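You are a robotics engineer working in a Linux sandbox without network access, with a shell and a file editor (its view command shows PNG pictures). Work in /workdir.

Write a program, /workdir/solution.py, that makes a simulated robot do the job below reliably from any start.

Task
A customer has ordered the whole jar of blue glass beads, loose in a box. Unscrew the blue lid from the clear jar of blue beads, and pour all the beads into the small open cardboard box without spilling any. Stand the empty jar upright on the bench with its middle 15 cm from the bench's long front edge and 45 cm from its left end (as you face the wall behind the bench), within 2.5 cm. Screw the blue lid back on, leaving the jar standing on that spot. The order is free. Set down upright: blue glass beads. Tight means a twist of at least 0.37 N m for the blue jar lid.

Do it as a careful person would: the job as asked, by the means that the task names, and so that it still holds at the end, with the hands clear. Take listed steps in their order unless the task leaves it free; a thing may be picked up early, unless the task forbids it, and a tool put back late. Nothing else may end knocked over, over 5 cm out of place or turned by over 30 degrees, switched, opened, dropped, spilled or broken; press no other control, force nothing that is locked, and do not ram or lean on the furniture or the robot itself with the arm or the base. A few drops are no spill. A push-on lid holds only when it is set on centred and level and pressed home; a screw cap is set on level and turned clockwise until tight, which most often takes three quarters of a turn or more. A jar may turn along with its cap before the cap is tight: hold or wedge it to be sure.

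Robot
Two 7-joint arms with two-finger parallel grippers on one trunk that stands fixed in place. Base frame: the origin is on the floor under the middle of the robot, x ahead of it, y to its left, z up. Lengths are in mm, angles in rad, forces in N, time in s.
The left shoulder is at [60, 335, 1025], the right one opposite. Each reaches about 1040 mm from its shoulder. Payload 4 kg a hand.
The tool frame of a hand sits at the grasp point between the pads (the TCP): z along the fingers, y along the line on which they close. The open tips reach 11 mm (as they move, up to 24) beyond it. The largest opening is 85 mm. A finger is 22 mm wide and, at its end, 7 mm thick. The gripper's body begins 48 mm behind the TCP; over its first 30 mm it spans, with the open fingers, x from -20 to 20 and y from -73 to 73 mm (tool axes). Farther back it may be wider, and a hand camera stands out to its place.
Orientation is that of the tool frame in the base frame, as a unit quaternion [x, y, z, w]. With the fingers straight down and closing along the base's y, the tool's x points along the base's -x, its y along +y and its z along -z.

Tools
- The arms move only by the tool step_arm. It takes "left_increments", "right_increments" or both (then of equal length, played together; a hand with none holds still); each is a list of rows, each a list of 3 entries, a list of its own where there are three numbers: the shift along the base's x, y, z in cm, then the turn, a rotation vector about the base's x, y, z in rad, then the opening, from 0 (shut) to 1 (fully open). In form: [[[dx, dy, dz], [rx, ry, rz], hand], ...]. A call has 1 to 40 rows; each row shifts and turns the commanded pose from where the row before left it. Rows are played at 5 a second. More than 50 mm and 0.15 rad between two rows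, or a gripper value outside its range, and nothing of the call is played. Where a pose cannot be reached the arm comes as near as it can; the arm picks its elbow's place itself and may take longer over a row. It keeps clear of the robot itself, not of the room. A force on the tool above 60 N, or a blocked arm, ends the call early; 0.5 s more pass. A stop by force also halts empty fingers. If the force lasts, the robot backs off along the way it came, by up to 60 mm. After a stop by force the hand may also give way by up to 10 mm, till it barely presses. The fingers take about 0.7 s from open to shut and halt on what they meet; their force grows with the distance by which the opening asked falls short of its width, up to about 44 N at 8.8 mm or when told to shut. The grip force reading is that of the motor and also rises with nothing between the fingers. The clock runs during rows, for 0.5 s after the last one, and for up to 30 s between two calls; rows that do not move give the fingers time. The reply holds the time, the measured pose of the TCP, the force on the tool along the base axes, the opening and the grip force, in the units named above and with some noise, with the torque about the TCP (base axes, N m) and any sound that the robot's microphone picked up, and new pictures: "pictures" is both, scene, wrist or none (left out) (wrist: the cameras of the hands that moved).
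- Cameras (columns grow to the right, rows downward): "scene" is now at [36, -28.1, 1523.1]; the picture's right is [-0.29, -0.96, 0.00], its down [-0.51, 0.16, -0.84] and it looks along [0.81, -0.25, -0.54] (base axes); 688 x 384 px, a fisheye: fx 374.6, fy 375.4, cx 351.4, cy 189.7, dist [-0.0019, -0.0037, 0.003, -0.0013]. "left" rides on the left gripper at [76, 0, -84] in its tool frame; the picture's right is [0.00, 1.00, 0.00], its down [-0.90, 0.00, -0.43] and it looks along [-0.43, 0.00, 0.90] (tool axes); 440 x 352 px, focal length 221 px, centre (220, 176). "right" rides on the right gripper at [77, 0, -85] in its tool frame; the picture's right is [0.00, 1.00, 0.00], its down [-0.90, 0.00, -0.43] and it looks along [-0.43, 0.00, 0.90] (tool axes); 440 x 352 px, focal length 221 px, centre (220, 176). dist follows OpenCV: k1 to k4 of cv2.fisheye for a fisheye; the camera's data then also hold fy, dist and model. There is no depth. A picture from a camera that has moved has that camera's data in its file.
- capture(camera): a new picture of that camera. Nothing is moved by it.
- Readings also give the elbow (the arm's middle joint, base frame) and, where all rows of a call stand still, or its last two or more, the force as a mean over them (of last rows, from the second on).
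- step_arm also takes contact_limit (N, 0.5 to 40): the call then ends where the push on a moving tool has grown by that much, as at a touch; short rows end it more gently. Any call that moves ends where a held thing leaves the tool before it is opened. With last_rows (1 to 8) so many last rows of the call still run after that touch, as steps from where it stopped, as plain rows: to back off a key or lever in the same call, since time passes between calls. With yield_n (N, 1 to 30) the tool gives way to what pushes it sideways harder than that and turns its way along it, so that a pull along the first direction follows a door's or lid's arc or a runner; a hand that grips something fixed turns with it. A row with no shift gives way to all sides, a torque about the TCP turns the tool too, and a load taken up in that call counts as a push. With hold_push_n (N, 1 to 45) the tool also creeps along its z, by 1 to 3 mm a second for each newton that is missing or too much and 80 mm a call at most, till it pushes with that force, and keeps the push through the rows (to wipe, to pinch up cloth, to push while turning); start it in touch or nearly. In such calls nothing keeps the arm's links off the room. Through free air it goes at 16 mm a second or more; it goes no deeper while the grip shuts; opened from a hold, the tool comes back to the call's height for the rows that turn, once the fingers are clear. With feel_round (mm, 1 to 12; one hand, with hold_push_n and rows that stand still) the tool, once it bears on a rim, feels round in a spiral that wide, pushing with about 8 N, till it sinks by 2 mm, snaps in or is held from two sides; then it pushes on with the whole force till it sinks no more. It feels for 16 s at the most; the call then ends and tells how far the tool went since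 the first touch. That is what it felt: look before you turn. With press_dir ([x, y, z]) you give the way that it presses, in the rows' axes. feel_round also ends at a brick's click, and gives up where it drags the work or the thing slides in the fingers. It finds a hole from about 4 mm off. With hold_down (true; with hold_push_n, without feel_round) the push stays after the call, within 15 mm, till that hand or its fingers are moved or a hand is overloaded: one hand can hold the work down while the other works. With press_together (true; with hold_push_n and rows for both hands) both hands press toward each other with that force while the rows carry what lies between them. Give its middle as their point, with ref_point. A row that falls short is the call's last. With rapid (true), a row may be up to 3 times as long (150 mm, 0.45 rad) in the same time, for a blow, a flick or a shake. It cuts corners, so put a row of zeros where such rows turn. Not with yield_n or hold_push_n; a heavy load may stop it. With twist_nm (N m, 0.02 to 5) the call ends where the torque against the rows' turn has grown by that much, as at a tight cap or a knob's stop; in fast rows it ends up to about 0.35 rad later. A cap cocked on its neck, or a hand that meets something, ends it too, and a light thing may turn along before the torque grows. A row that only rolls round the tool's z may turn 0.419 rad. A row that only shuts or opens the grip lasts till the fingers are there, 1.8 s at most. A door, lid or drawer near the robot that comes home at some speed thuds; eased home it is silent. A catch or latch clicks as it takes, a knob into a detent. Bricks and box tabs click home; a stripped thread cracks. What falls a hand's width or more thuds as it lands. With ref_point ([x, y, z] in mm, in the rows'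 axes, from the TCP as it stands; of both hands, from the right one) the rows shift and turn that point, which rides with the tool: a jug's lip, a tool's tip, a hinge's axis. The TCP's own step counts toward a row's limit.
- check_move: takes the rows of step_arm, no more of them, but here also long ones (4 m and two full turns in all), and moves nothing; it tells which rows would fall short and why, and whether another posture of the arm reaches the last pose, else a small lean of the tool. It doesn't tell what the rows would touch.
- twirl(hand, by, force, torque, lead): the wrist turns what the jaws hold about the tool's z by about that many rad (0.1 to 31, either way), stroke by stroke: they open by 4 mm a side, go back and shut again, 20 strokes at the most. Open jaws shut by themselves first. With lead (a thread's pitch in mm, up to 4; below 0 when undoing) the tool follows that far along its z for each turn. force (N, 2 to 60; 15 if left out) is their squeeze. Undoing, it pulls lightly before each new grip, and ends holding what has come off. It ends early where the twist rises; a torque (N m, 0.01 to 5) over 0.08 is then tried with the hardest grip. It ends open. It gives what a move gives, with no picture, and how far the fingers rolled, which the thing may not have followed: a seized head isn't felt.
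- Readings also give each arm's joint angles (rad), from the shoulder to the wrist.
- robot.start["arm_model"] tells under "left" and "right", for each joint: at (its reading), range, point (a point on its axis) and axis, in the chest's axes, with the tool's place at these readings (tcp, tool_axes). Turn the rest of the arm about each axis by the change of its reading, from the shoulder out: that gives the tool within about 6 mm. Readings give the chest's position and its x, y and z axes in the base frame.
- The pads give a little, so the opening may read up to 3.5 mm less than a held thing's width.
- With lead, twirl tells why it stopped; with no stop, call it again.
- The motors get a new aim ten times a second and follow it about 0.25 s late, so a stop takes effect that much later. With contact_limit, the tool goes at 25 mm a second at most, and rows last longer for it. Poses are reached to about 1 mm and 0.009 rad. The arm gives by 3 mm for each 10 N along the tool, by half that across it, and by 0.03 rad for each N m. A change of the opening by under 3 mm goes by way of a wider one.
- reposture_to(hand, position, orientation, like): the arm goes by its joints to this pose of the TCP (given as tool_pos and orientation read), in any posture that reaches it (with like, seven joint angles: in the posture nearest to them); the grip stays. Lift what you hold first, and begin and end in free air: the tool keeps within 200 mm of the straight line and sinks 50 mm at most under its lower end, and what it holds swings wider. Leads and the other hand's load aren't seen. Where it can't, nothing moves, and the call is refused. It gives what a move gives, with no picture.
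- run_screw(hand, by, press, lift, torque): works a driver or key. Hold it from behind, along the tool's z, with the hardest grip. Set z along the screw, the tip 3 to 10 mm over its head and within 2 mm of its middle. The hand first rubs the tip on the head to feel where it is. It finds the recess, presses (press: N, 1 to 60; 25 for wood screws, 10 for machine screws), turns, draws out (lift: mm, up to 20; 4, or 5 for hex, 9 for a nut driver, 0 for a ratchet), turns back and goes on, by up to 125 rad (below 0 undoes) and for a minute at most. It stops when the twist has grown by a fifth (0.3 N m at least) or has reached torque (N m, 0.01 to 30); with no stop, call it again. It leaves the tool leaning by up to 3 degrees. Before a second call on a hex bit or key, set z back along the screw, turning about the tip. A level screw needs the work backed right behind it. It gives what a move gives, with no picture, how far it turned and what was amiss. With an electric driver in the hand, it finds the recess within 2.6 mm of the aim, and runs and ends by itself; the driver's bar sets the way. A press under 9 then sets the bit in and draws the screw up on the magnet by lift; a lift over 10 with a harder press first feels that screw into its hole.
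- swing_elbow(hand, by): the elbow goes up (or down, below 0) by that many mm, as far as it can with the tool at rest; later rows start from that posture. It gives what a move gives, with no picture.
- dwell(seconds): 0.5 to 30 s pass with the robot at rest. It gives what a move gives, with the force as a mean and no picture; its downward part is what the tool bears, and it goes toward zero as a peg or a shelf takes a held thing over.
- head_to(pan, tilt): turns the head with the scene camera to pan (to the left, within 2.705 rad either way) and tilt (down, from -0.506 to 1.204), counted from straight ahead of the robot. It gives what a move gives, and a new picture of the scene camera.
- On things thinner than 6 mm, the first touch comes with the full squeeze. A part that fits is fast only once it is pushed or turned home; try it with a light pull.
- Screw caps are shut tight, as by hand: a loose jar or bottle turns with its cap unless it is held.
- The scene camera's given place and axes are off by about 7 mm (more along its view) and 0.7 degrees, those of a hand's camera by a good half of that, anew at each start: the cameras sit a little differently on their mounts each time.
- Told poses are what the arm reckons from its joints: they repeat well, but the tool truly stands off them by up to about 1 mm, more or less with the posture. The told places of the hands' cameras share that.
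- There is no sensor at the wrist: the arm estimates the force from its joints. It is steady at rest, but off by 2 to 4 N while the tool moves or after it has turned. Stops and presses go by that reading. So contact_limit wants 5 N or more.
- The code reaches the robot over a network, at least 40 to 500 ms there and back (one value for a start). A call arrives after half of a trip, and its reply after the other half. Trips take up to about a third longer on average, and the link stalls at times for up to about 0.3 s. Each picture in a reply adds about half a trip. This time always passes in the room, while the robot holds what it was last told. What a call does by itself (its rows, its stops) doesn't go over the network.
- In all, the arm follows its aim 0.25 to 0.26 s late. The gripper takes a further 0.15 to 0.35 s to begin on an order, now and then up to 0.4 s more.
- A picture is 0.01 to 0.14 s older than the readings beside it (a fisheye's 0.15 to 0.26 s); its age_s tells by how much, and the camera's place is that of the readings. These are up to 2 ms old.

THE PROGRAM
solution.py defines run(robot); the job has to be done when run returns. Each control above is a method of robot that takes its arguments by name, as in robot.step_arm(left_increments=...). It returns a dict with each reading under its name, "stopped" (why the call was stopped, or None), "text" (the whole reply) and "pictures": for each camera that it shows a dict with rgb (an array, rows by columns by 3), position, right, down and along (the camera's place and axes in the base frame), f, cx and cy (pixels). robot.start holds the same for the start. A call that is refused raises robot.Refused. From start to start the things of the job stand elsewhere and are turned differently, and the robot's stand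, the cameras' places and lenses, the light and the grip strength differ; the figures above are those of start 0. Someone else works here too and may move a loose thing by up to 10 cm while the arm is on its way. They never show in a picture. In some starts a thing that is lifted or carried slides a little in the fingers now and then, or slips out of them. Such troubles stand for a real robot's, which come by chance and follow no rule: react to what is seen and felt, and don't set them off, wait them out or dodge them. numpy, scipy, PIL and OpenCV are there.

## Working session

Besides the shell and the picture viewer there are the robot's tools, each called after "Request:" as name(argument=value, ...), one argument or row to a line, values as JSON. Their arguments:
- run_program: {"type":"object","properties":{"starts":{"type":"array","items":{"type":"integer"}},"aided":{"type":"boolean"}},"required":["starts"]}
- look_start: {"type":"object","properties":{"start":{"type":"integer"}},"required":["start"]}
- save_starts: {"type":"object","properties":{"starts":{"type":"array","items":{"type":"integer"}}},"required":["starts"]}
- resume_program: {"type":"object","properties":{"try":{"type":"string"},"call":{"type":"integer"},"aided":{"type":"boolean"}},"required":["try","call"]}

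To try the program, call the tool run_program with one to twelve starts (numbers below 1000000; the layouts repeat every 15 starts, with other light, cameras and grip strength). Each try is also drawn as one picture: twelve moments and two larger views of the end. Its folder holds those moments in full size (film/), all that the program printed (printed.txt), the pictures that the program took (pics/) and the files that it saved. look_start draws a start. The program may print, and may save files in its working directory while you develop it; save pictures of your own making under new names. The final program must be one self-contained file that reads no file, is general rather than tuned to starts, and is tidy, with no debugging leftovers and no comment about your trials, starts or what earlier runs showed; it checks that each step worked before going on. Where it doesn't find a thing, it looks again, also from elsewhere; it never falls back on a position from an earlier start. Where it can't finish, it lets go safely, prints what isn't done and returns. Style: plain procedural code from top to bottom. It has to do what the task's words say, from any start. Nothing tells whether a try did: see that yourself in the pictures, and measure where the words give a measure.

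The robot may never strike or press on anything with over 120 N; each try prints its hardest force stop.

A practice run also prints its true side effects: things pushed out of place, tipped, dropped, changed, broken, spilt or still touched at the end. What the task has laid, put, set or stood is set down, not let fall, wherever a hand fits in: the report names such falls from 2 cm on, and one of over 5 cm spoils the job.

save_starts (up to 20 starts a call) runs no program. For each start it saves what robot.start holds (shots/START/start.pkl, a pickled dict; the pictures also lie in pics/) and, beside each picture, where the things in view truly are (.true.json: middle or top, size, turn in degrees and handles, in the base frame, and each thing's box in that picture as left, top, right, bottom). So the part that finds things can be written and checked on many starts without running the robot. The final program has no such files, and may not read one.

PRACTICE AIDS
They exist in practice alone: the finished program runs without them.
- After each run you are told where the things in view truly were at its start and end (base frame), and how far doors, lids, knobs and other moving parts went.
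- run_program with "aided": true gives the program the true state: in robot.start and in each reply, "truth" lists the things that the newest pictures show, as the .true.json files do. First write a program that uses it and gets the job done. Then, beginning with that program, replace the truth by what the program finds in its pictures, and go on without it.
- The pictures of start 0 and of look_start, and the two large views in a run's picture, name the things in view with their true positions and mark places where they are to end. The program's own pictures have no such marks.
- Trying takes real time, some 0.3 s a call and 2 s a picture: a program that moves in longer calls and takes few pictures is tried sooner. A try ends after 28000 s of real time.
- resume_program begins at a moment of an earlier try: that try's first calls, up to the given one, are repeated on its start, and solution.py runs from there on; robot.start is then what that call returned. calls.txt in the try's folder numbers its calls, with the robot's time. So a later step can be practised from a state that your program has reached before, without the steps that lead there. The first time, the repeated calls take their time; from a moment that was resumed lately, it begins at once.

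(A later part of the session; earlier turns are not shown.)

View /workdir/runs/019_start102/film.png

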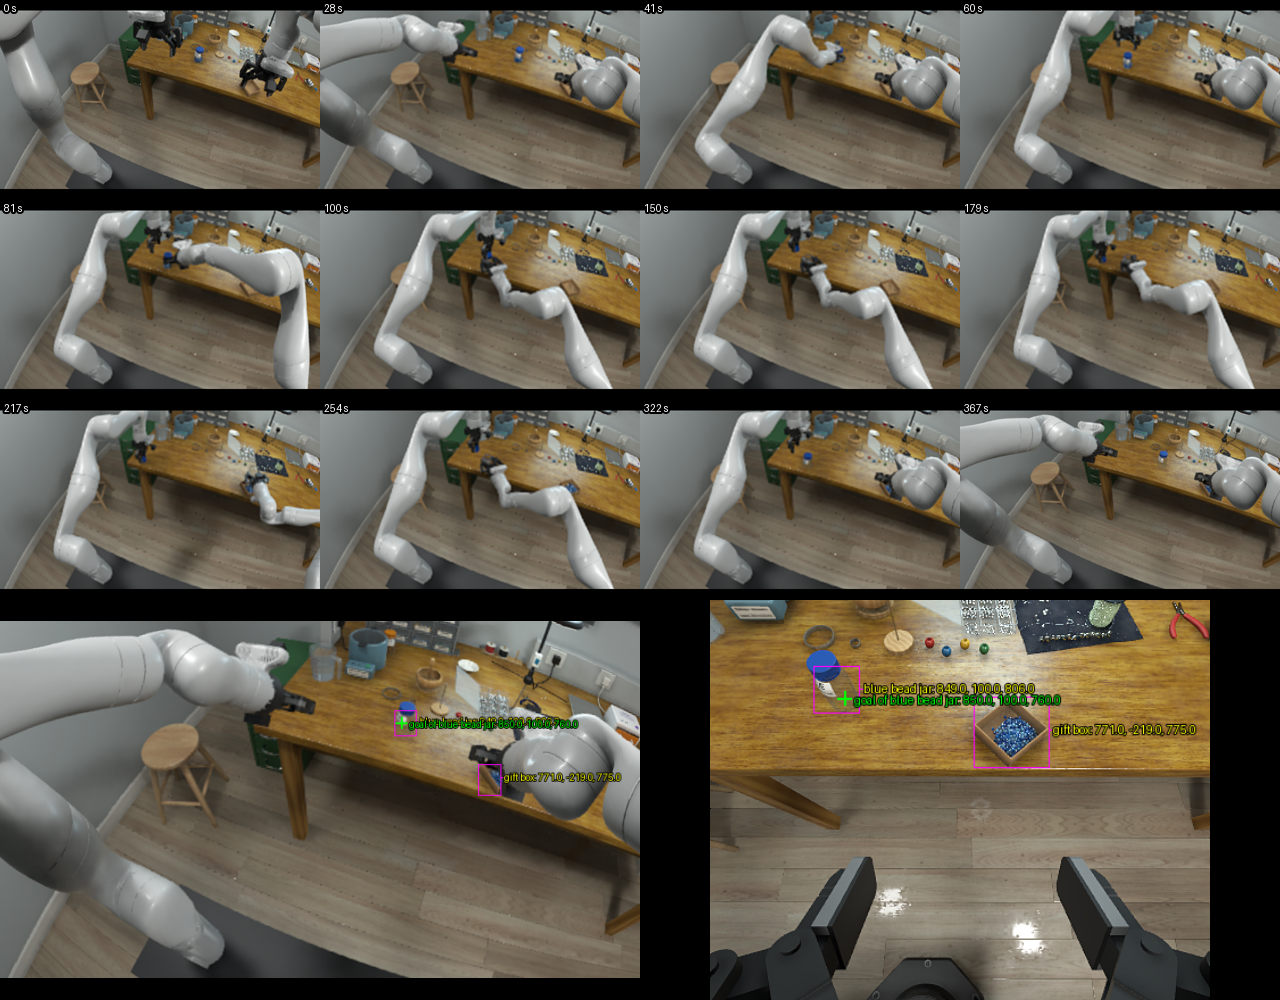

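```bash
cd /workdir; cat > w/ends.py <<'E'
import sys,glob,cv2,numpy as np
o=[];o2=[]
for r in sorted(glob.glob(f'/workdir/runs/{sys.argv[1]}_*')):
    im=cv2.imread(r+'/film.png')[600:810,710:1210].copy()
    im=cv2.resize(im,None,fx=1.4,fy=1.4,interpolation=cv2.INTER_CUBIC)
    cv2.putText(im,r.split('_')[-1],(3,285),0,0.6,(0,255,255),2);o.append(im)
    l=cv2.imread(sorted(glob.glob(r+'/pics/*_left.png'))[-1])[:250,70:370].copy()
    cv2.putText(l,r.split('_')[-1],(3,15),0,0.5,(0,255,255),1);o2.append(l)
def grid(o,c,f):
    while len(o)%c:o.append(o[0]*0)
    cv2.imwrite(f,np.vstack([np.hstack(o[i:i+c]) for i in range(0,len(o),c)]))
grid(o,2,'/workdir/w/m0.png');grid(o2,5,'/workdir/w/m1.png')
E
python3 w/ends.py 019; for r in runs/019_*; do echo "$r twirls $(grep -c twirl $r/calls.txt) repost $(grep -c reposture $r/calls.txt) head $(grep -c head_to $r/calls.txt) last $(tail -1 $r/calls.txt)"; done; head -5 runs/019_start103/calls.txt
```

```text
runs/019_start100 twirls 2 repost 17 head 0 last 164 374.2 s reposture_to
runs/019_start101 twirls 2 repost 17 head 0 last 165 329.8 s reposture_to
runs/019_start102 twirls 2 repost 17 head 0 last 169 366.8 s reposture_to
runs/019_start103 twirls 2 repost 17 head 0 last 175 366.1 s reposture_to
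runs/019_start104 twirls 2 repost 17 head 0 last 170 348.9 s reposture_to
runs/019_start105 twirls 2 repost 17 head 0 last 164 331.7 s reposture_to
runs/019_start106 twirls 2 repost 17 head 0 last 167 327.3 s reposture_to
runs/019_start107 twirls 2 repost 17 head 0 last 168 377.8 s reposture_to
runs/019_start108 twirls 2 repost 17 head 0 last 173 367.3 s reposture_to
runs/019_start109 twirls 2 repost 17 head 0 last 164 344.3 s reposture_to
1 8.9 s reposture_to
2 20.1 s reposture_to
3 21.0 s reposture_to
4 21.1 s capture
5 23.2 s reposture_to
```

View /workdir/w/m0.png

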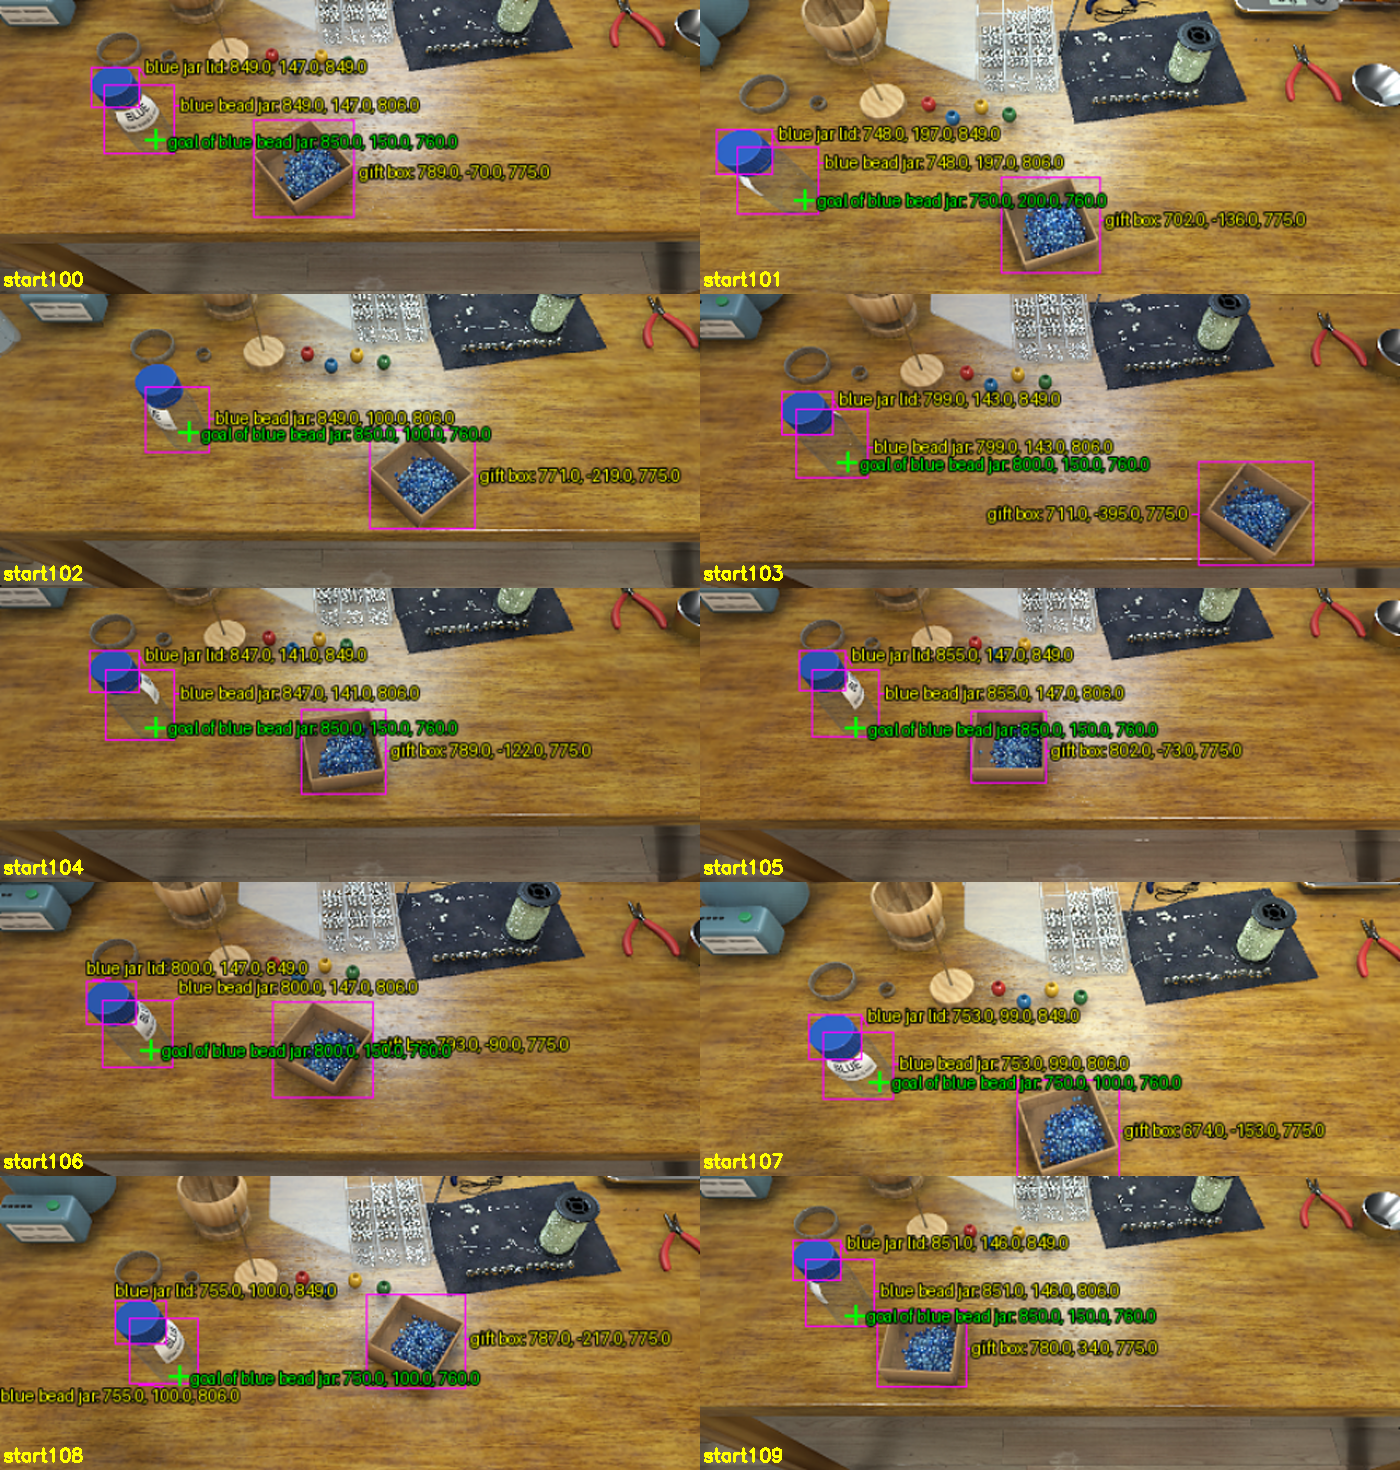

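View /workdir/w/m1.png

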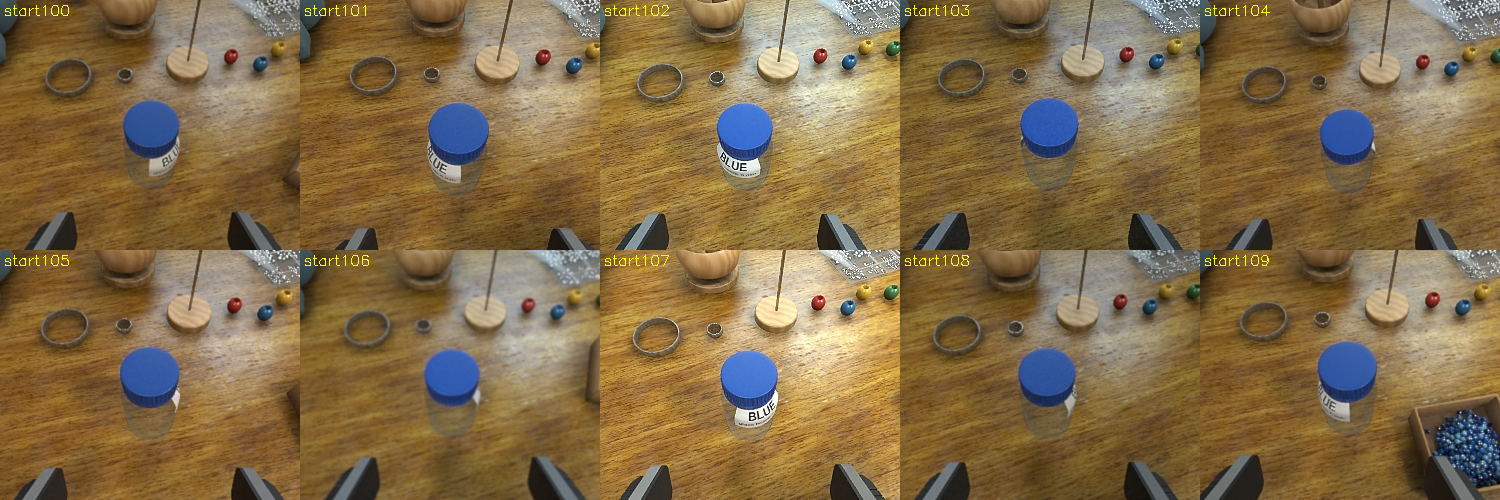

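Request:
run_program(
  starts=[110,111,112,113,114,2017,31416,52003,777777,900001],
)

```text
start 110: the program ran to its end; ended at 369 s after 170 calls; force stops 0; side effects: none; picture: runs/020_start110/film.png
truly, at the start (base frame, mm): blue bead jar middle [825.0, 177.0, 806.0], turned -179.0 degrees; gift box middle [736.0, -253.0, 775.0], turned -160.0 degrees; bench front strip top [780.0, -300.0, 760.0], turned -90.0 degrees
truly, at the end (base frame, mm): blue bead jar middle [800.0, 198.0, 806.0], turned 171.0 degrees; gift box middle [736.0, -253.0, 775.0], turned -160.0 degrees; bench front strip top [780.0, -300.0, 760.0], turned -90.0 degrees; blue jar lid middle [800.0, 198.0, 849.0], turned 83.0 degrees
truly, parts that move: spinner bowl turns from 0 (shut) to 360 (open) degrees: -0 at the start, -0 to -0 on the way, -0 at the end; cleaner start button slides from 0 (shut) to 2 (open) mm: -0 at the start, -0 to -0 on the way, -0 at the end; findings box lid turns from 0 (shut) to 150 (open) degrees: 150 at the start, 150 to 150 on the way, 150 at the end; cleaner lid turns from 0 (shut) to 105 (open) degrees: -0 at the start, -0 to -0 on the way, -0 at the end
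Done: the jar is poured out into the box, closed and on its spot.

start 111: the program ran to its end; ended at 343 s after 172 calls; force stops 0; side effects: none; picture: runs/020_start111/film.png
truly, at the start (base frame, mm): blue bead jar middle [719.0, 147.0, 806.0], turned -36.0 degrees; gift box middle [762.0, -266.0, 775.0], turned 8.0 degrees; bench front strip top [780.0, -300.0, 760.0], turned -90.0 degrees; blue jar lid middle [719.0, 147.0, 849.0], turned -36.0 degrees
truly, at the end (base frame, mm): blue bead jar middle [801.0, 201.0, 806.0], turned -42.0 degrees; gift box middle [762.0, -266.0, 775.0], turned 8.0 degrees; bench front strip top [780.0, -300.0, 760.0], turned -90.0 degrees; blue jar lid middle [801.0, 201.0, 849.0], turned -115.0 degrees
truly, parts that move: spinner bowl turns from 0 (shut) to 360 (open) degrees: -0 at the start, -0 to -0 on the way, -0 at the end; findings box lid turns from 0 (shut) to 150 (open) degrees: 150 at the start, 150 to 150 on the way, 150 at the end; cleaner start button slides from 0 (shut) to 2 (open) mm: -0 at the start, -0 to -0 on the way, -0 at the end; cleaner lid turns from 0 (shut) to 105 (open) degrees: -0 at the start, -0 to -0 on the way, -0 at the end
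Done: the jar is poured out into the box, closed and on its spot.

start 112: the program ran to its end; ended at 331 s after 165 calls; force stops 0; side effects: none; picture: runs/020_start112/film.png
truly, at the start (base frame, mm): blue bead jar middle [826.0, 228.0, 806.0], turned 85.0 degrees; gift box middle [835.0, -169.0, 775.0], turned -144.0 degrees; bench front strip top [830.0, -300.0, 760.0], turned -90.0 degrees
truly, at the end (base frame, mm): blue bead jar middle [852.0, 199.0, 806.0], turned 77.0 degrees; gift box middle [835.0, -169.0, 775.0], turned -144.0 degrees; bench front strip top [830.0, -300.0, 760.0], turned -90.0 degrees; blue jar lid middle [852.0, 199.0, 849.0], turned -10.0 degrees
truly, parts that move: spinner bowl turns from 0 (shut) to 360 (open) degrees: -0 at the start, -0 to -0 on the way, -0 at the end; findings box lid turns from 0 (shut) to 150 (open) degrees: 150 at the start, 150 to 150 on the way, 150 at the end; cleaner start button slides from 0 (shut) to 2 (open) mm: -0 at the start, -0 to -0 on the way, -0 at the end; cleaner lid turns from 0 (shut) to 105 (open) degrees: -0 at the start, -0 to -0 on the way, -0 at the end
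Done: the jar is poured out into the box, closed and on its spot.

start 113: the program ran to its end; ended at 376 s after 167 calls; force stops 0; side effects: none; picture: runs/020_start113/film.png
truly, at the start (base frame, mm): blue bead jar middle [734.0, 77.0, 806.0], turned 52.0 degrees; gift box middle [751.0, -148.0, 775.0], turned -163.0 degrees; bench front strip top [780.0, -350.0, 760.0], turned -90.0 degrees; blue jar lid middle [734.0, 77.0, 849.0], turned 52.0 degrees
truly, at the end (base frame, mm): blue bead jar middle [798.0, 147.0, 806.0], turned 47.0 degrees; gift box middle [751.0, -148.0, 775.0], turned -163.0 degrees; bench front strip top [780.0, -350.0, 760.0], turned -90.0 degrees; blue jar lid middle [798.0, 147.0, 849.0], turned -42.0 degrees
truly, parts that move: spinner bowl turns from 0 (shut) to 360 (open) degrees: -0 at the start, -0 to -0 on the way, -0 at the end; findings box lid turns from 0 (shut) to 150 (open) degrees: 150 at the start, 150 to 150 on the way, 150 at the end; cleaner start button slides from 0 (shut) to 2 (open) mm: -0 at the start, -0 to -0 on the way, -0 at the end; cleaner lid turns from 0 (shut) to 105 (open) degrees: -0 at the start, -0 to -0 on the way, -0 at the end
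Done: the jar is poured out into the box, closed and on its spot.

start 114: the program ran to its end; ended at 331 s after 167 calls; force stops 0; side effects: none; picture: runs/020_start114/film.png
truly, at the start (base frame, mm): blue bead jar middle [697.0, 94.0, 806.0], turned 173.0 degrees; gift box middle [727.0, -96.0, 775.0], turned -113.0 degrees; bench front strip top [730.0, -400.0, 760.0], turned -90.0 degrees; blue jar lid middle [697.0, 94.0, 849.0], turned 173.0 degrees
truly, at the end (base frame, mm): blue bead jar middle [750.0, 96.0, 806.0], turned 166.0 degrees; gift box middle [727.0, -96.0, 775.0], turned -113.0 degrees; bench front strip top [730.0, -400.0, 760.0], turned -90.0 degrees; blue jar lid middle [750.0, 96.0, 849.0], turned 77.0 degrees
truly, parts that move: cleaner start button slides from 0 (shut) to 2 (open) mm: -0 at the start, -0 to -0 on the way, -0 at the end; spinner bowl turns from 0 (shut) to 360 (open) degrees: -0 at the start, -0 to -0 on the way, -0 at the end; findings box lid turns from 0 (shut) to 150 (open) degrees: 150 at the start, 150 to 150 on the way, 150 at the end; cleaner lid turns from 0 (shut) to 105 (open) degrees: -0 at the start, -0 to -0 on the way, -0 at the end
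Done: the jar is poured out into the box, closed and on its spot.

start 2017: the program ran to its end; ended at 340 s after 169 calls; force stops 0; side effects: none; picture: runs/020_start2017/film.png
truly, at the start (base frame, mm): blue bead jar middle [826.0, 228.0, 806.0], turned 85.0 degrees; gift box middle [835.0, -169.0, 775.0], turned -144.0 degrees; bench front strip top [830.0, -300.0, 760.0], turned -90.0 degrees
truly, at the end (base frame, mm): blue bead jar middle [849.0, 199.0, 806.0], turned 77.0 degrees; gift box middle [835.0, -169.0, 775.0], turned -144.0 degrees; bench front strip top [830.0, -300.0, 760.0], turned -90.0 degrees; blue jar lid middle [849.0, 199.0, 849.0], turned -10.0 degrees
truly, parts that move: spinner bowl turns from 0 (shut) to 360 (open) degrees: -0 at the start, -0 to -0 on the way, -0 at the end; findings box lid turns from 0 (shut) to 150 (open) degrees: 150 at the start, 150 to 150 on the way, 150 at the end; cleaner start button slides from 0 (shut) to 2 (open) mm: -0 at the start, -0 to -0 on the way, -0 at the end; cleaner lid turns from 0 (shut) to 105 (open) degrees: -0 at the start, -0 to -0 on the way, -0 at the end
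Done: the jar is poured out into the box, closed and on its spot.

start 31416: the program ran to its end; ended at 355 s after 169 calls; force stops 0; side effects: none; picture: runs/020_start31416/film.png
truly, at the start (base frame, mm): blue bead jar middle [719.0, 147.0, 806.0], turned -36.0 degrees; gift box middle [762.0, -266.0, 775.0], turned 8.0 degrees; bench front strip top [780.0, -300.0, 760.0], turned -90.0 degrees; blue jar lid middle [719.0, 147.0, 849.0], turned -36.0 degrees
truly, at the end (base frame, mm): blue bead jar middle [800.0, 196.0, 806.0], turned -40.0 degrees; gift box middle [762.0, -266.0, 775.0], turned 8.0 degrees; bench front strip top [780.0, -300.0, 760.0], turned -90.0 degrees; blue jar lid middle [800.0, 196.0, 849.0], turned -127.0 degrees
truly, parts that move: spinner bowl turns from 0 (shut) to 360 (open) degrees: -0 at the start, -0 to -0 on the way, -0 at the end; findings box lid turns from 0 (shut) to 150 (open) degrees: 150 at the start, 150 to 150 on the way, 150 at the end; cleaner start button slides from 0 (shut) to 2 (open) mm: -0 at the start, -0 to -0 on the way, -0 at the end; cleaner lid turns from 0 (shut) to 105 (open) degrees: -0 at the start, -0 to -0 on the way, -0 at the end
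Done: the jar is poured out into the box, closed and on its spot.

start 52003: the program ran to its end; ended at 471 s after 233 calls; force stops 0; side effects: none; picture: runs/020_start52003/film.png
truly, at the start (base frame, mm): blue bead jar middle [703.0, 37.0, 806.0], turned 99.0 degrees; gift box middle [711.0, -395.0, 775.0], turned 139.0 degrees; bench front strip top [780.0, -350.0, 760.0], turned -90.0 degrees; blue jar lid middle [703.0, 37.0, 849.0], turned 99.0 degrees
truly, at the end (base frame, mm): blue bead jar middle [800.0, 147.0, 806.0], turned 96.0 degrees; gift box middle [711.0, -395.0, 775.0], turned 139.0 degrees; bench front strip top [780.0, -350.0, 760.0], turned -90.0 degrees; blue jar lid middle [800.0, 147.0, 849.0], turned -175.0 degrees
truly, parts that move: findings box lid turns from 0 (shut) to 150 (open) degrees: 150 at the start, 150 to 150 on the way, 150 at the end; spinner bowl turns from 0 (shut) to 360 (open) degrees: -0 at the start, -0 to -0 on the way, -0 at the end; cleaner start button slides from 0 (shut) to 2 (open) mm: -0 at the start, -0 to -0 on the way, -0 at the end; cleaner lid turns from 0 (shut) to 105 (open) degrees: -0 at the start, -0 to -0 on the way, -0 at the end
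Done: the jar is poured out into the box, closed and on its spot.

start 777777: the program ran to its end; ended at 336 s after 169 calls; force stops 0; side effects: none; picture: runs/020_start777777/film.png
truly, at the start (base frame, mm): blue bead jar middle [881.0, 130.0, 806.0], turned -120.0 degrees; gift box middle [771.0, -219.0, 775.0], turned 131.0 degrees; bench front strip top [830.0, -400.0, 760.0], turned -90.0 degrees
truly, at the end (base frame, mm): blue bead jar middle [848.0, 97.0, 806.0], turned -125.0 degrees; gift box middle [771.0, -219.0, 775.0], turned 131.0 degrees; bench front strip top [830.0, -400.0, 760.0], turned -90.0 degrees
truly, parts that move: spinner bowl turns from 0 (shut) to 360 (open) degrees: -0 at the start, -0 to -0 on the way, -0 at the end; findings box lid turns from 0 (shut) to 150 (open) degrees: 150 at the start, 150 to 150 on the way, 150 at the end; cleaner start button slides from 0 (shut) to 2 (open) mm: -0 at the start, -0 to -0 on the way, -0 at the end; cleaner lid turns from 0 (shut) to 105 (open) degrees: -0 at the start, -0 to -0 on the way, -0 at the end
Done: the jar is poured out into the box, closed and on its spot.

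start 900001: the program ran to its end; ended at 401 s after 169 calls; force stops 0; side effects: none; picture: runs/020_start900001/film.png
truly, at the start (base frame, mm): blue bead jar middle [710.0, 76.0, 806.0], turned 7.0 degrees; gift box middle [793.0, -90.0, 775.0], turned -122.0 degrees; bench front strip top [780.0, -350.0, 760.0], turned -90.0 degrees; blue jar lid middle [710.0, 76.0, 849.0], turned 7.0 degrees
truly, at the end (base frame, mm): blue bead jar middle [801.0, 145.0, 806.0], turned 16.0 degrees; gift box middle [793.0, -90.0, 775.0], turned -122.0 degrees; bench front strip top [780.0, -350.0, 760.0], turned -90.0 degrees; blue jar lid middle [801.0, 145.0, 849.0], turned -75.0 degrees
truly, parts that move: spinner bowl turns from 0 (shut) to 360 (open) degrees: -0 at the start, -0 to -0 on the way, -0 at the end; findings box lid turns from 0 (shut) to 150 (open) degrees: 150 at the start, 150 to 150 on the way, 150 at the end; cleaner start button slides from 0 (shut) to 2 (open) mm: -0 at the start, -0 to -0 on the way, -0 at the end; cleaner lid turns from 0 (shut) to 105 (open) degrees: -0 at the start, -0 to -0 on the way, -0 at the end
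Done: the jar is poured out into the box, closed and on its spot.
```

```bash
cd /workdir; cmp solution.py runs/020_start110/solution.py && echo same; cp solution.py w/final_020.py; python3 w/ends.py 020; for r in runs/020_*; do echo "$r twirls $(grep twirl $r/calls.txt | tr '\n' ';') repost $(grep -c reposture $r/calls.txt) head $(grep -c head_to $r/calls.txt)"; done; cat w/x_tight.py; ls runs/020_start52003/pics/*.png | xargs -n1 basename | tr '\n' ' '
```

```text
same
runs/020_start110 twirls 60 138.2 s twirl;135 307.8 s twirl; repost 17 head 0
runs/020_start111 twirls 60 126.6 s twirl;137 288.8 s twirl; repost 17 head 0
runs/020_start112 twirls 57 124.7 s twirl;128 276.3 s twirl; repost 17 head 0
runs/020_start113 twirls 59 141.4 s twirl;130 310.1 s twirl; repost 17 head 0
runs/020_start114 twirls 59 125.3 s twirl;130 275.8 s twirl; repost 17 head 0
runs/020_start2017 twirls 58 125.9 s twirl;132 284.2 s twirl; repost 17 head 0
runs/020_start31416 twirls 59 131.3 s twirl;134 297.5 s twirl; repost 17 head 0
runs/020_start52003 twirls 59 139.6 s twirl;195 406.1 s twirl; repost 20 head 0
runs/020_start777777 twirls 59 126.5 s twirl;132 279.1 s twirl; repost 17 head 0
runs/020_start900001 twirls 59 149.8 s twirl;132 330.7 s twirl; repost 17 head 0


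def run(robot):
    r = robot.start
    def show(tag, r):
        tr = {x['name']: x for x in r.get('truth', [])}
        print(tag, r['left_moment'], r['right_moment'], r['left_grip_width'], round(r['left_joint angles'][6], 3), r.get('stopped'),
              [(tr[k]['yaw'], tr[k]['centre'][2]) for k in ('blue jar lid', 'blue bead jar') if k in tr])
    show('start', r)
    z = [0, 0, 0]
    r = robot.step_arm(left_increments=[[z, z, 0.0]] * 5); show('shut', r)
    for i in range(16):
        r = robot.step_arm(left_increments=[[z, [0, 0, 0.01], 0.0]] + [[z, z, 0.0]] * 3); show(i, r)
000_left.png 000_right.png 000_scene.png 006_left.png 008_right.png 011_left.png 013_left.png 016_left.png 018_left.png 020_left.png 023_left.png 025_left.png 028_left.png 030_left.png 033_left.png 035_left.png 044_left.png 046_left.png 049_left.png 053_left.png 054_right.png 056_left.png 057_right.png 059_right.png 062_right.png 064_right.png 067_right.png 069_left.png 081_left.png 082_left.png 091_right.png 094_right.png 096_right.png 098_right.png 100_right.png 104_right.png 106_right.png 108_right.png 109_right.png 111_right.png 117_right.png 120_right.png 122_right.png 124_right.png 126_right.png 128_right.png 131_right.png 133_right.png 135_right.png 137_right.png 139_right.png 143_right.png 145_right.png 147_right.png 149_right.png 152_right.png 154_right.png 156_right.png 158_right.png 159_right.png 162_right.png 167_right.png 168_right.png 170_right.png 172_right.png 175_right.png 177_right.png 179_right.png 181_right.png 183_right.png 186_right.png 188_right.png 190_right.png 193_right.png 196_right.png 197_left.png 204_left.png 207_left.png 209_left.png 214_left.png 218_left.png 219_left.png 222_left.png 223_left.png 232_left.png 242_left.png 245_left.png 247_left.png 249_left.png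 251_left.png 253_left.png 255_left.png 258_left.png 260_left.png 262_left.png 264_left.png 267_left.png 
```

View /workdir/w/m0.png

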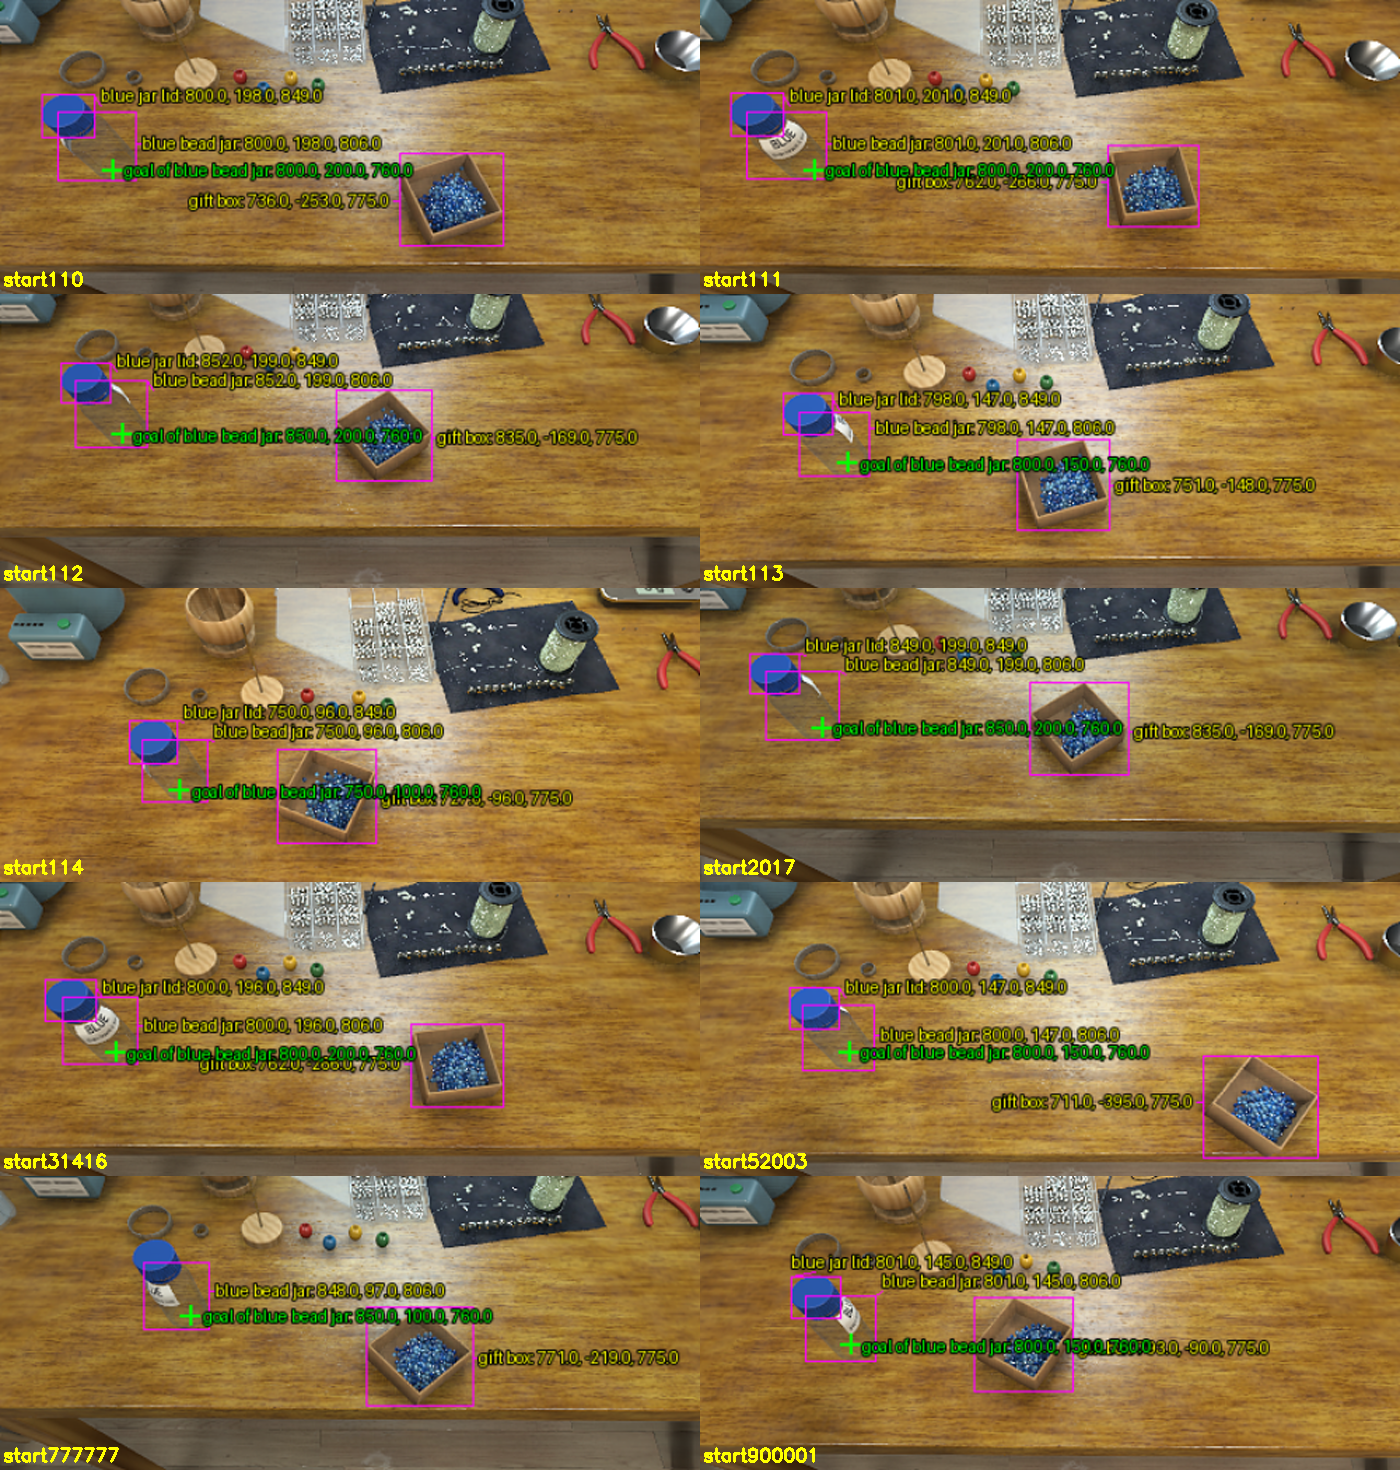

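View /workdir/w/m1.png

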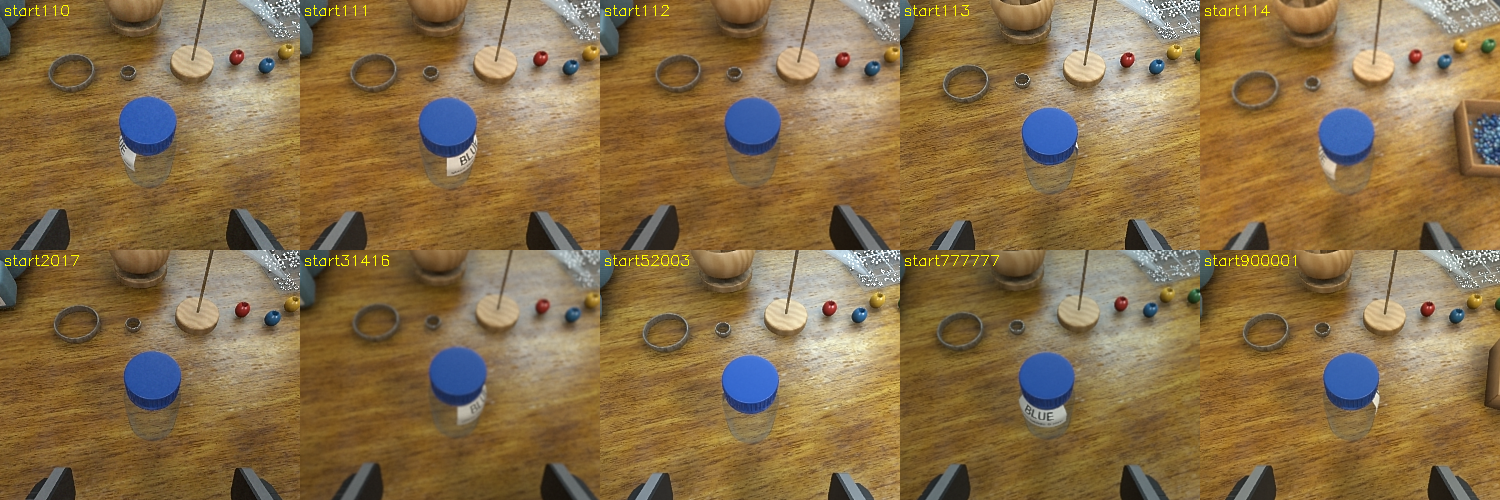

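```bash
cd /workdir; python3 - <<'E'
import cv2,numpy as np
n='100_right 104_right 106_right 108_right 109_right 111_right 117_right 131_right 143_right 196_right 197_left 204_left 207_left 209_left 214_left 218_left'.split()
o=[]
for k in n:
    im=cv2.resize(cv2.imread(f'runs/020_start52003/pics/{k}.png'),None,fx=.75,fy=.75,interpolation=cv2.INTER_AREA)
    cv2.putText(im,k,(3,14),0,0.5,(0,255,255),1);o.append(im)
cv2.imwrite('w/a.png',np.vstack([np.hstack(o[i:i+4]) for i in range(0,16,4)]))
E
cat w/x_tight.py > solution.py
```

```text
(no output)
```

View /workdir/w/a.png

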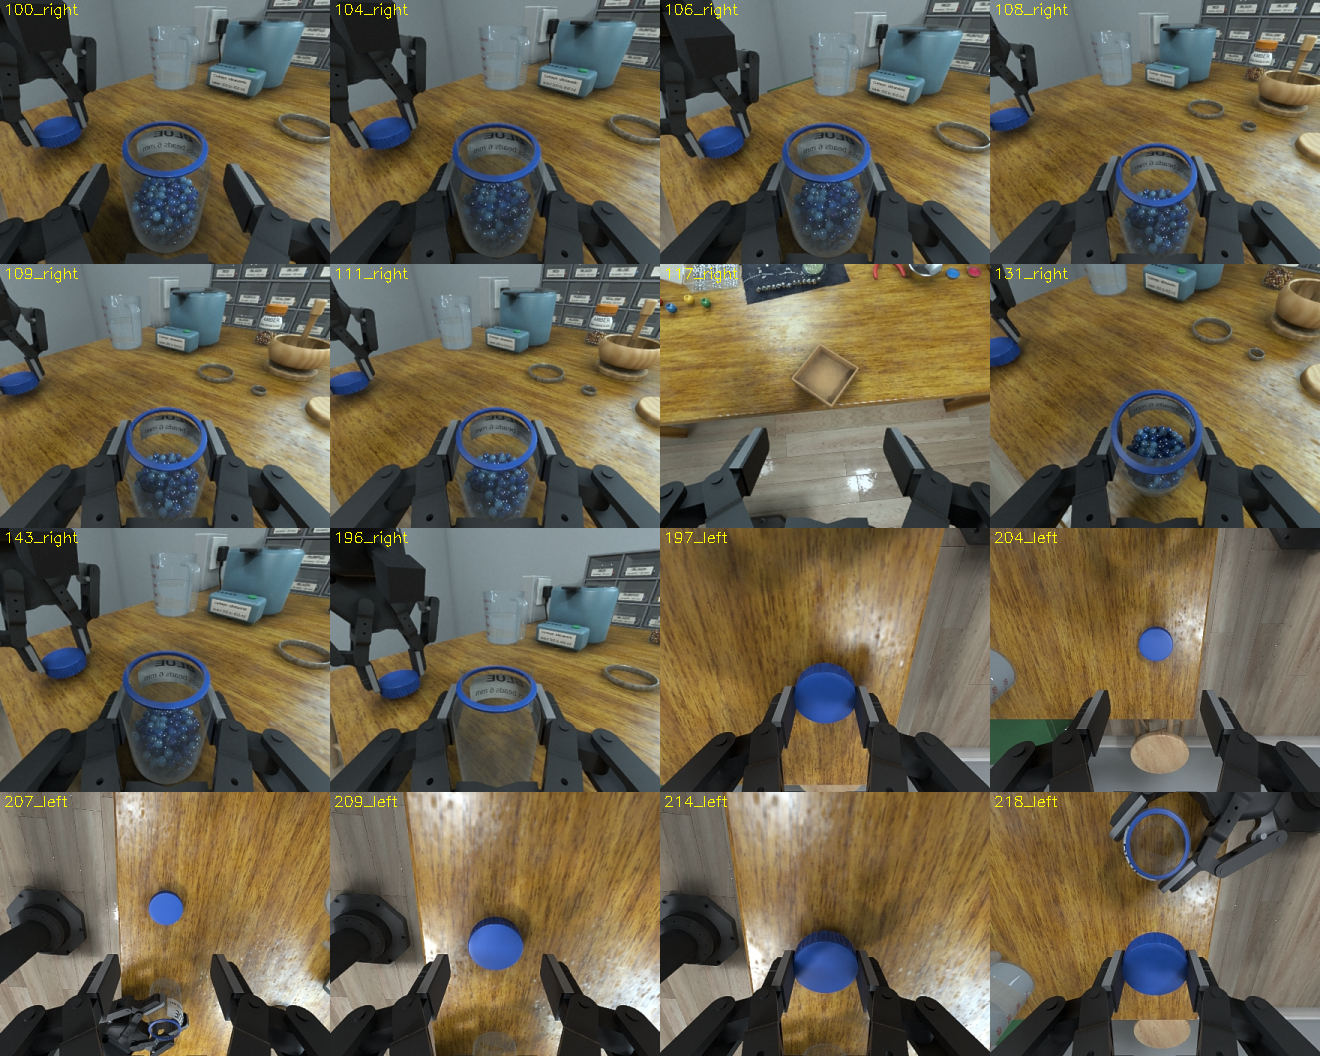

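Request:
resume_program(
  try="020_start111",
  call=137,
  aided=true,
)

```text
start 111: the program ran to its end; ended at 313 s after 17 calls; force stops 0; side effects: jar blue is still touched; jar blue/cap is still touched; picture: runs/021_start111/film.png
truly, at the start (base frame, mm): blue bead jar middle [719.0, 147.0, 806.0], turned -36.0 degrees; gift box middle [762.0, -266.0, 775.0], turned 8.0 degrees; bench front strip top [780.0, -300.0, 760.0], turned -90.0 degrees; blue jar lid middle [719.0, 147.0, 849.0], turned -36.0 degrees
truly, at the end (base frame, mm): blue bead jar middle [746.0, 293.0, 807.0], turned -33.0 degrees; gift box middle [762.0, -266.0, 775.0], turned 8.0 degrees; bench front strip top [780.0, -300.0, 760.0], turned -90.0 degrees; blue jar lid middle [746.0, 293.0, 849.0], turned -100.0 degrees; grimy narrow bangle middle [965.0, 280.0, 765.0], turned -90.0 degrees; grimy silver ring middle [950.0, 200.0, 764.0], turned -90.0 degrees; bead stacking peg middle [950.0, 105.0, 817.0], turned -90.0 degrees; wooden bead middle [946.0, 38.0, 769.0], turned -90.0 degrees; measuring jug middle [975.0, 530.0, 818.0], turned -110.0 degrees; wooden bead middle [922.0, 1.0, 769.0], turned -90.0 degrees; spinner bowl middle [1070.0, 170.0, 802.0], turned to -0.0 degrees (shut 0.0, open 360.0); bead spinner middle [1070.0, 170.0, 768.0], turned -90.0 degrees; ultrasonic cleaner middle [1112.0, 420.0, 821.0], turned -90.0 degrees; findings box lid middle [1059.0, 25.0, 817.0], turned to 150.0 degrees (shut 0.0, open 150.0)
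truly, parts that move: spinner bowl turns from 0 (shut) to 360 (open) degrees: -0 at the start, -0 to -0 on the way, -0 at the end; findings box lid turns from 0 (shut) to 150 (open) degrees: 150 at the start, 150 to 150 on the way, 150 at the end; cleaner lid turns from 0 (shut) to 105 (open) degrees: -0 at the start, -0 to -0 on the way, -0 at the end
start [-0.25, -0.37, 0.29] [-0.03, -0.12, 0.1] 69.6 0.061 the twist at the wrist rose to the torque asked for [(-108.0, 849.0), (-35.0, 807.0)]
shut [-0.38, -0.32, 0.02] [0.07, -0.11, 0.01] 46.8 0.061 None [(-108.0, 849.0), (-35.0, 807.0)]
0 [-0.33, -0.41, 0.01] [-0.03, -0.05, 0.08] 46.8 0.054 None [(-107.0, 849.0), (-35.0, 807.0)]
1 [-0.33, -0.22, -0.21] [-0.12, 0.12, 0.32] 46.8 0.047 None [(-107.0, 849.0), (-34.0, 807.0)]
2 [-0.19, -0.12, -0.29] [-0.13, -0.01, 0.52] 46.8 0.044 None [(-107.0, 849.0), (-34.0, 807.0)]
3 [-0.32, -0.21, -0.3] [-0.15, 0.1, 0.78] 46.8 0.037 None [(-106.0, 849.0), (-34.0, 807.0)]
4 [-0.26, -0.21, -0.5] [-0.08, 0.12, 0.81] 46.8 0.028 None [(-106.0, 849.0), (-33.0, 807.0)]
5 [-0.17, -0.13, -0.35] [-0.14, 0.16, 0.83] 46.8 0.023 None [(-105.0, 849.0), (-33.0, 807.0)]
6 [-0.2, -0.1, -0.39] [-0.17, 0.09, 0.86] 46.8 0.009 None [(-105.0, 849.0), (-33.0, 807.0)]
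7 [-0.28, -0.19, -0.44] [-0.22, 0.08, 0.8] 46.8 0.003 None [(-104.0, 849.0), (-33.0, 807.0)]
8 [-0.16, -0.18, -0.49] [-0.19, 0.11, 0.82] 46.8 -0.007 None [(-104.0, 849.0), (-33.0, 807.0)]
9 [-0.17, -0.3, -0.6] [-0.17, 0.08, 0.77] 46.8 -0.016 None [(-103.0, 849.0), (-33.0, 807.0)]
10 [-0.23, -0.36, -0.51] [-0.19, 0.13, 0.78] 46.8 -0.024 None [(-103.0, 849.0), (-33.0, 807.0)]
11 [-0.22, -0.24, -0.54] [-0.2, 0.16, 0.77] 46.8 -0.035 None [(-102.0, 849.0), (-33.0, 807.0)]
12 [-0.2, -0.22, -0.63] [-0.19, 0.22, 0.77] 46.8 -0.044 None [(-101.0, 849.0), (-33.0, 807.0)]
13 [-0.08, -0.33, -0.53] [-0.19, 0.27, 0.75] 46.8 -0.054 None [(-101.0, 849.0), (-33.0, 807.0)]
14 [-0.2, -0.23, -0.54] [-0.23, 0.21, 0.75] 46.8 -0.068 None [(-100.0, 849.0), (-33.0, 807.0)]
15 [-0.3, -0.31, -0.53] [-0.25, 0.26, 0.8] 46.8 -0.073 None [(-100.0, 849.0), (-33.0, 807.0)]
```

Request:
resume_program(
  try="020_start52003",
  call=195,
  aided=true,
)

```text
start 52003: the program ran to its end; ended at 433 s after 17 calls; force stops 0; side effects: jar blue is still touched; jar blue/cap is still touched; picture: runs/022_start52003/film.png
truly, at the start (base frame, mm): blue bead jar middle [703.0, 37.0, 806.0], turned 99.0 degrees; gift box middle [711.0, -395.0, 775.0], turned 139.0 degrees; bench front strip top [780.0, -350.0, 760.0], turned -90.0 degrees; blue jar lid middle [703.0, 37.0, 849.0], turned 99.0 degrees
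truly, at the end (base frame, mm): blue bead jar middle [731.0, 285.0, 807.0], turned 113.0 degrees; gift box middle [711.0, -395.0, 775.0], turned 139.0 degrees; bench front strip top [780.0, -350.0, 760.0], turned -90.0 degrees; blue jar lid middle [731.0, 285.0, 849.0], turned -153.0 degrees; grimy narrow bangle middle [965.0, 230.0, 765.0], turned -90.0 degrees; grimy silver ring middle [950.0, 150.0, 764.0], turned -90.0 degrees; measuring jug middle [975.0, 480.0, 818.0], turned -110.0 degrees; bead stacking peg middle [950.0, 55.0, 817.0], turned -90.0 degrees; wooden bead middle [946.0, -12.0, 769.0], turned -90.0 degrees; spinner bowl middle [1070.0, 120.0, 802.0], turned to -0.0 degrees (shut 0.0, open 360.0); bead spinner middle [1070.0, 120.0, 768.0], turned -90.0 degrees; wooden bead middle [922.0, -49.0, 769.0], turned -90.0 degrees; ultrasonic cleaner middle [1112.0, 370.0, 821.0], turned -90.0 degrees; cleaner lid middle [1129.0, 370.0, 886.0], turned to -0.0 degrees (shut 0.0, open 105.0); wooden bead middle [943.0, -88.0, 769.0], turned -90.0 degrees
truly, parts that move: findings box lid turns from 0 (shut) to 150 (open) degrees: 150 at the start, 150 to 150 on the way, 150 at the end; spinner bowl turns from 0 (shut) to 360 (open) degrees: -0 at the start, -0 to -0 on the way, -0 at the end; cleaner lid turns from 0 (shut) to 105 (open) degrees: -0 at the start, -0 to -0 on the way, -0 at the end
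start [-0.19, -0.13, 0.05] [-0.71, 0.74, 0.12] 69.5 0.082 the twist at the wrist rose to the torque asked for [(-161.0, 849.0), (110.0, 807.0)]
shut [-0.36, -0.03, 0.03] [-0.81, 0.66, 0.12] 46.4 0.082 None [(-161.0, 849.0), (110.0, 807.0)]
0 [-0.21, 0.01, -0.22] [-0.34, 0.21, 0.25] 46.4 0.08 None [(-161.0, 849.0), (110.0, 807.0)]
1 [-0.47, 0.04, -0.22] [-0.71, 0.54, -0.01] 46.4 0.077 None [(-161.0, 849.0), (110.0, 807.0)]
2 [-0.47, 0.07, -0.43] [-0.55, 0.53, 0.61] 46.4 0.07 None [(-160.0, 849.0), (111.0, 807.0)]
3 [-0.39, 0.03, -0.56] [-0.33, 0.71, 0.75] 46.4 0.066 None [(-160.0, 849.0), (111.0, 807.0)]
4 [-0.28, 0.08, -0.62] [-0.69, 0.87, 0.65] 46.4 0.056 None [(-159.0, 849.0), (111.0, 807.0)]
5 [-0.18, 0.01, -0.66] [-0.77, 0.92, 0.84] 46.4 0.049 None [(-159.0, 849.0), (111.0, 807.0)]
6 [-0.25, 0.03, -0.66] [-0.86, 0.81, 0.72] 46.4 0.04 None [(-159.0, 849.0), (111.0, 807.0)]
7 [-0.25, 0.04, -0.67] [-0.74, 0.57, 0.96] 46.4 0.031 None [(-158.0, 849.0), (111.0, 807.0)]
8 [-0.25, -0.19, -0.65] [-0.52, 0.61, 1.23] 46.4 0.021 None [(-157.0, 849.0), (111.0, 807.0)]
9 [-0.28, -0.21, -0.71] [-0.76, 0.8, 0.84] 46.4 0.014 None [(-157.0, 849.0), (111.0, 807.0)]
10 [-0.28, -0.05, -0.7] [-0.84, 0.86, 0.58] 46.4 0.003 None [(-156.0, 849.0), (111.0, 807.0)]
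11 [-0.27, -0.15, -0.71] [-0.78, 0.7, 1.17] 46.4 -0.009 None [(-156.0, 849.0), (111.0, 807.0)]
12 [-0.29, -0.06, -0.65] [-1.15, 0.88, 0.73] 46.4 -0.016 None [(-155.0, 849.0), (112.0, 807.0)]
13 [-0.31, -0.03, -0.66] [-0.5, 0.59, 0.86] 46.4 -0.024 None [(-155.0, 849.0), (112.0, 807.0)]
14 [-0.1, 0.04, -0.58] [-0.72, 0.18, 0.93] 46.4 -0.038 None [(-154.0, 849.0), (113.0, 807.0)]
15 [-0.1, -0.14, -0.54] [-0.71, 0.44, 0.71] 46.4 -0.045 None [(-153.0, 849.0), (113.0, 807.0)]
```

```bash
cd /workdir; cp w/final_020.py solution.py; cmp solution.py runs/020_start110/solution.py && echo restored
```

```text
restored
```

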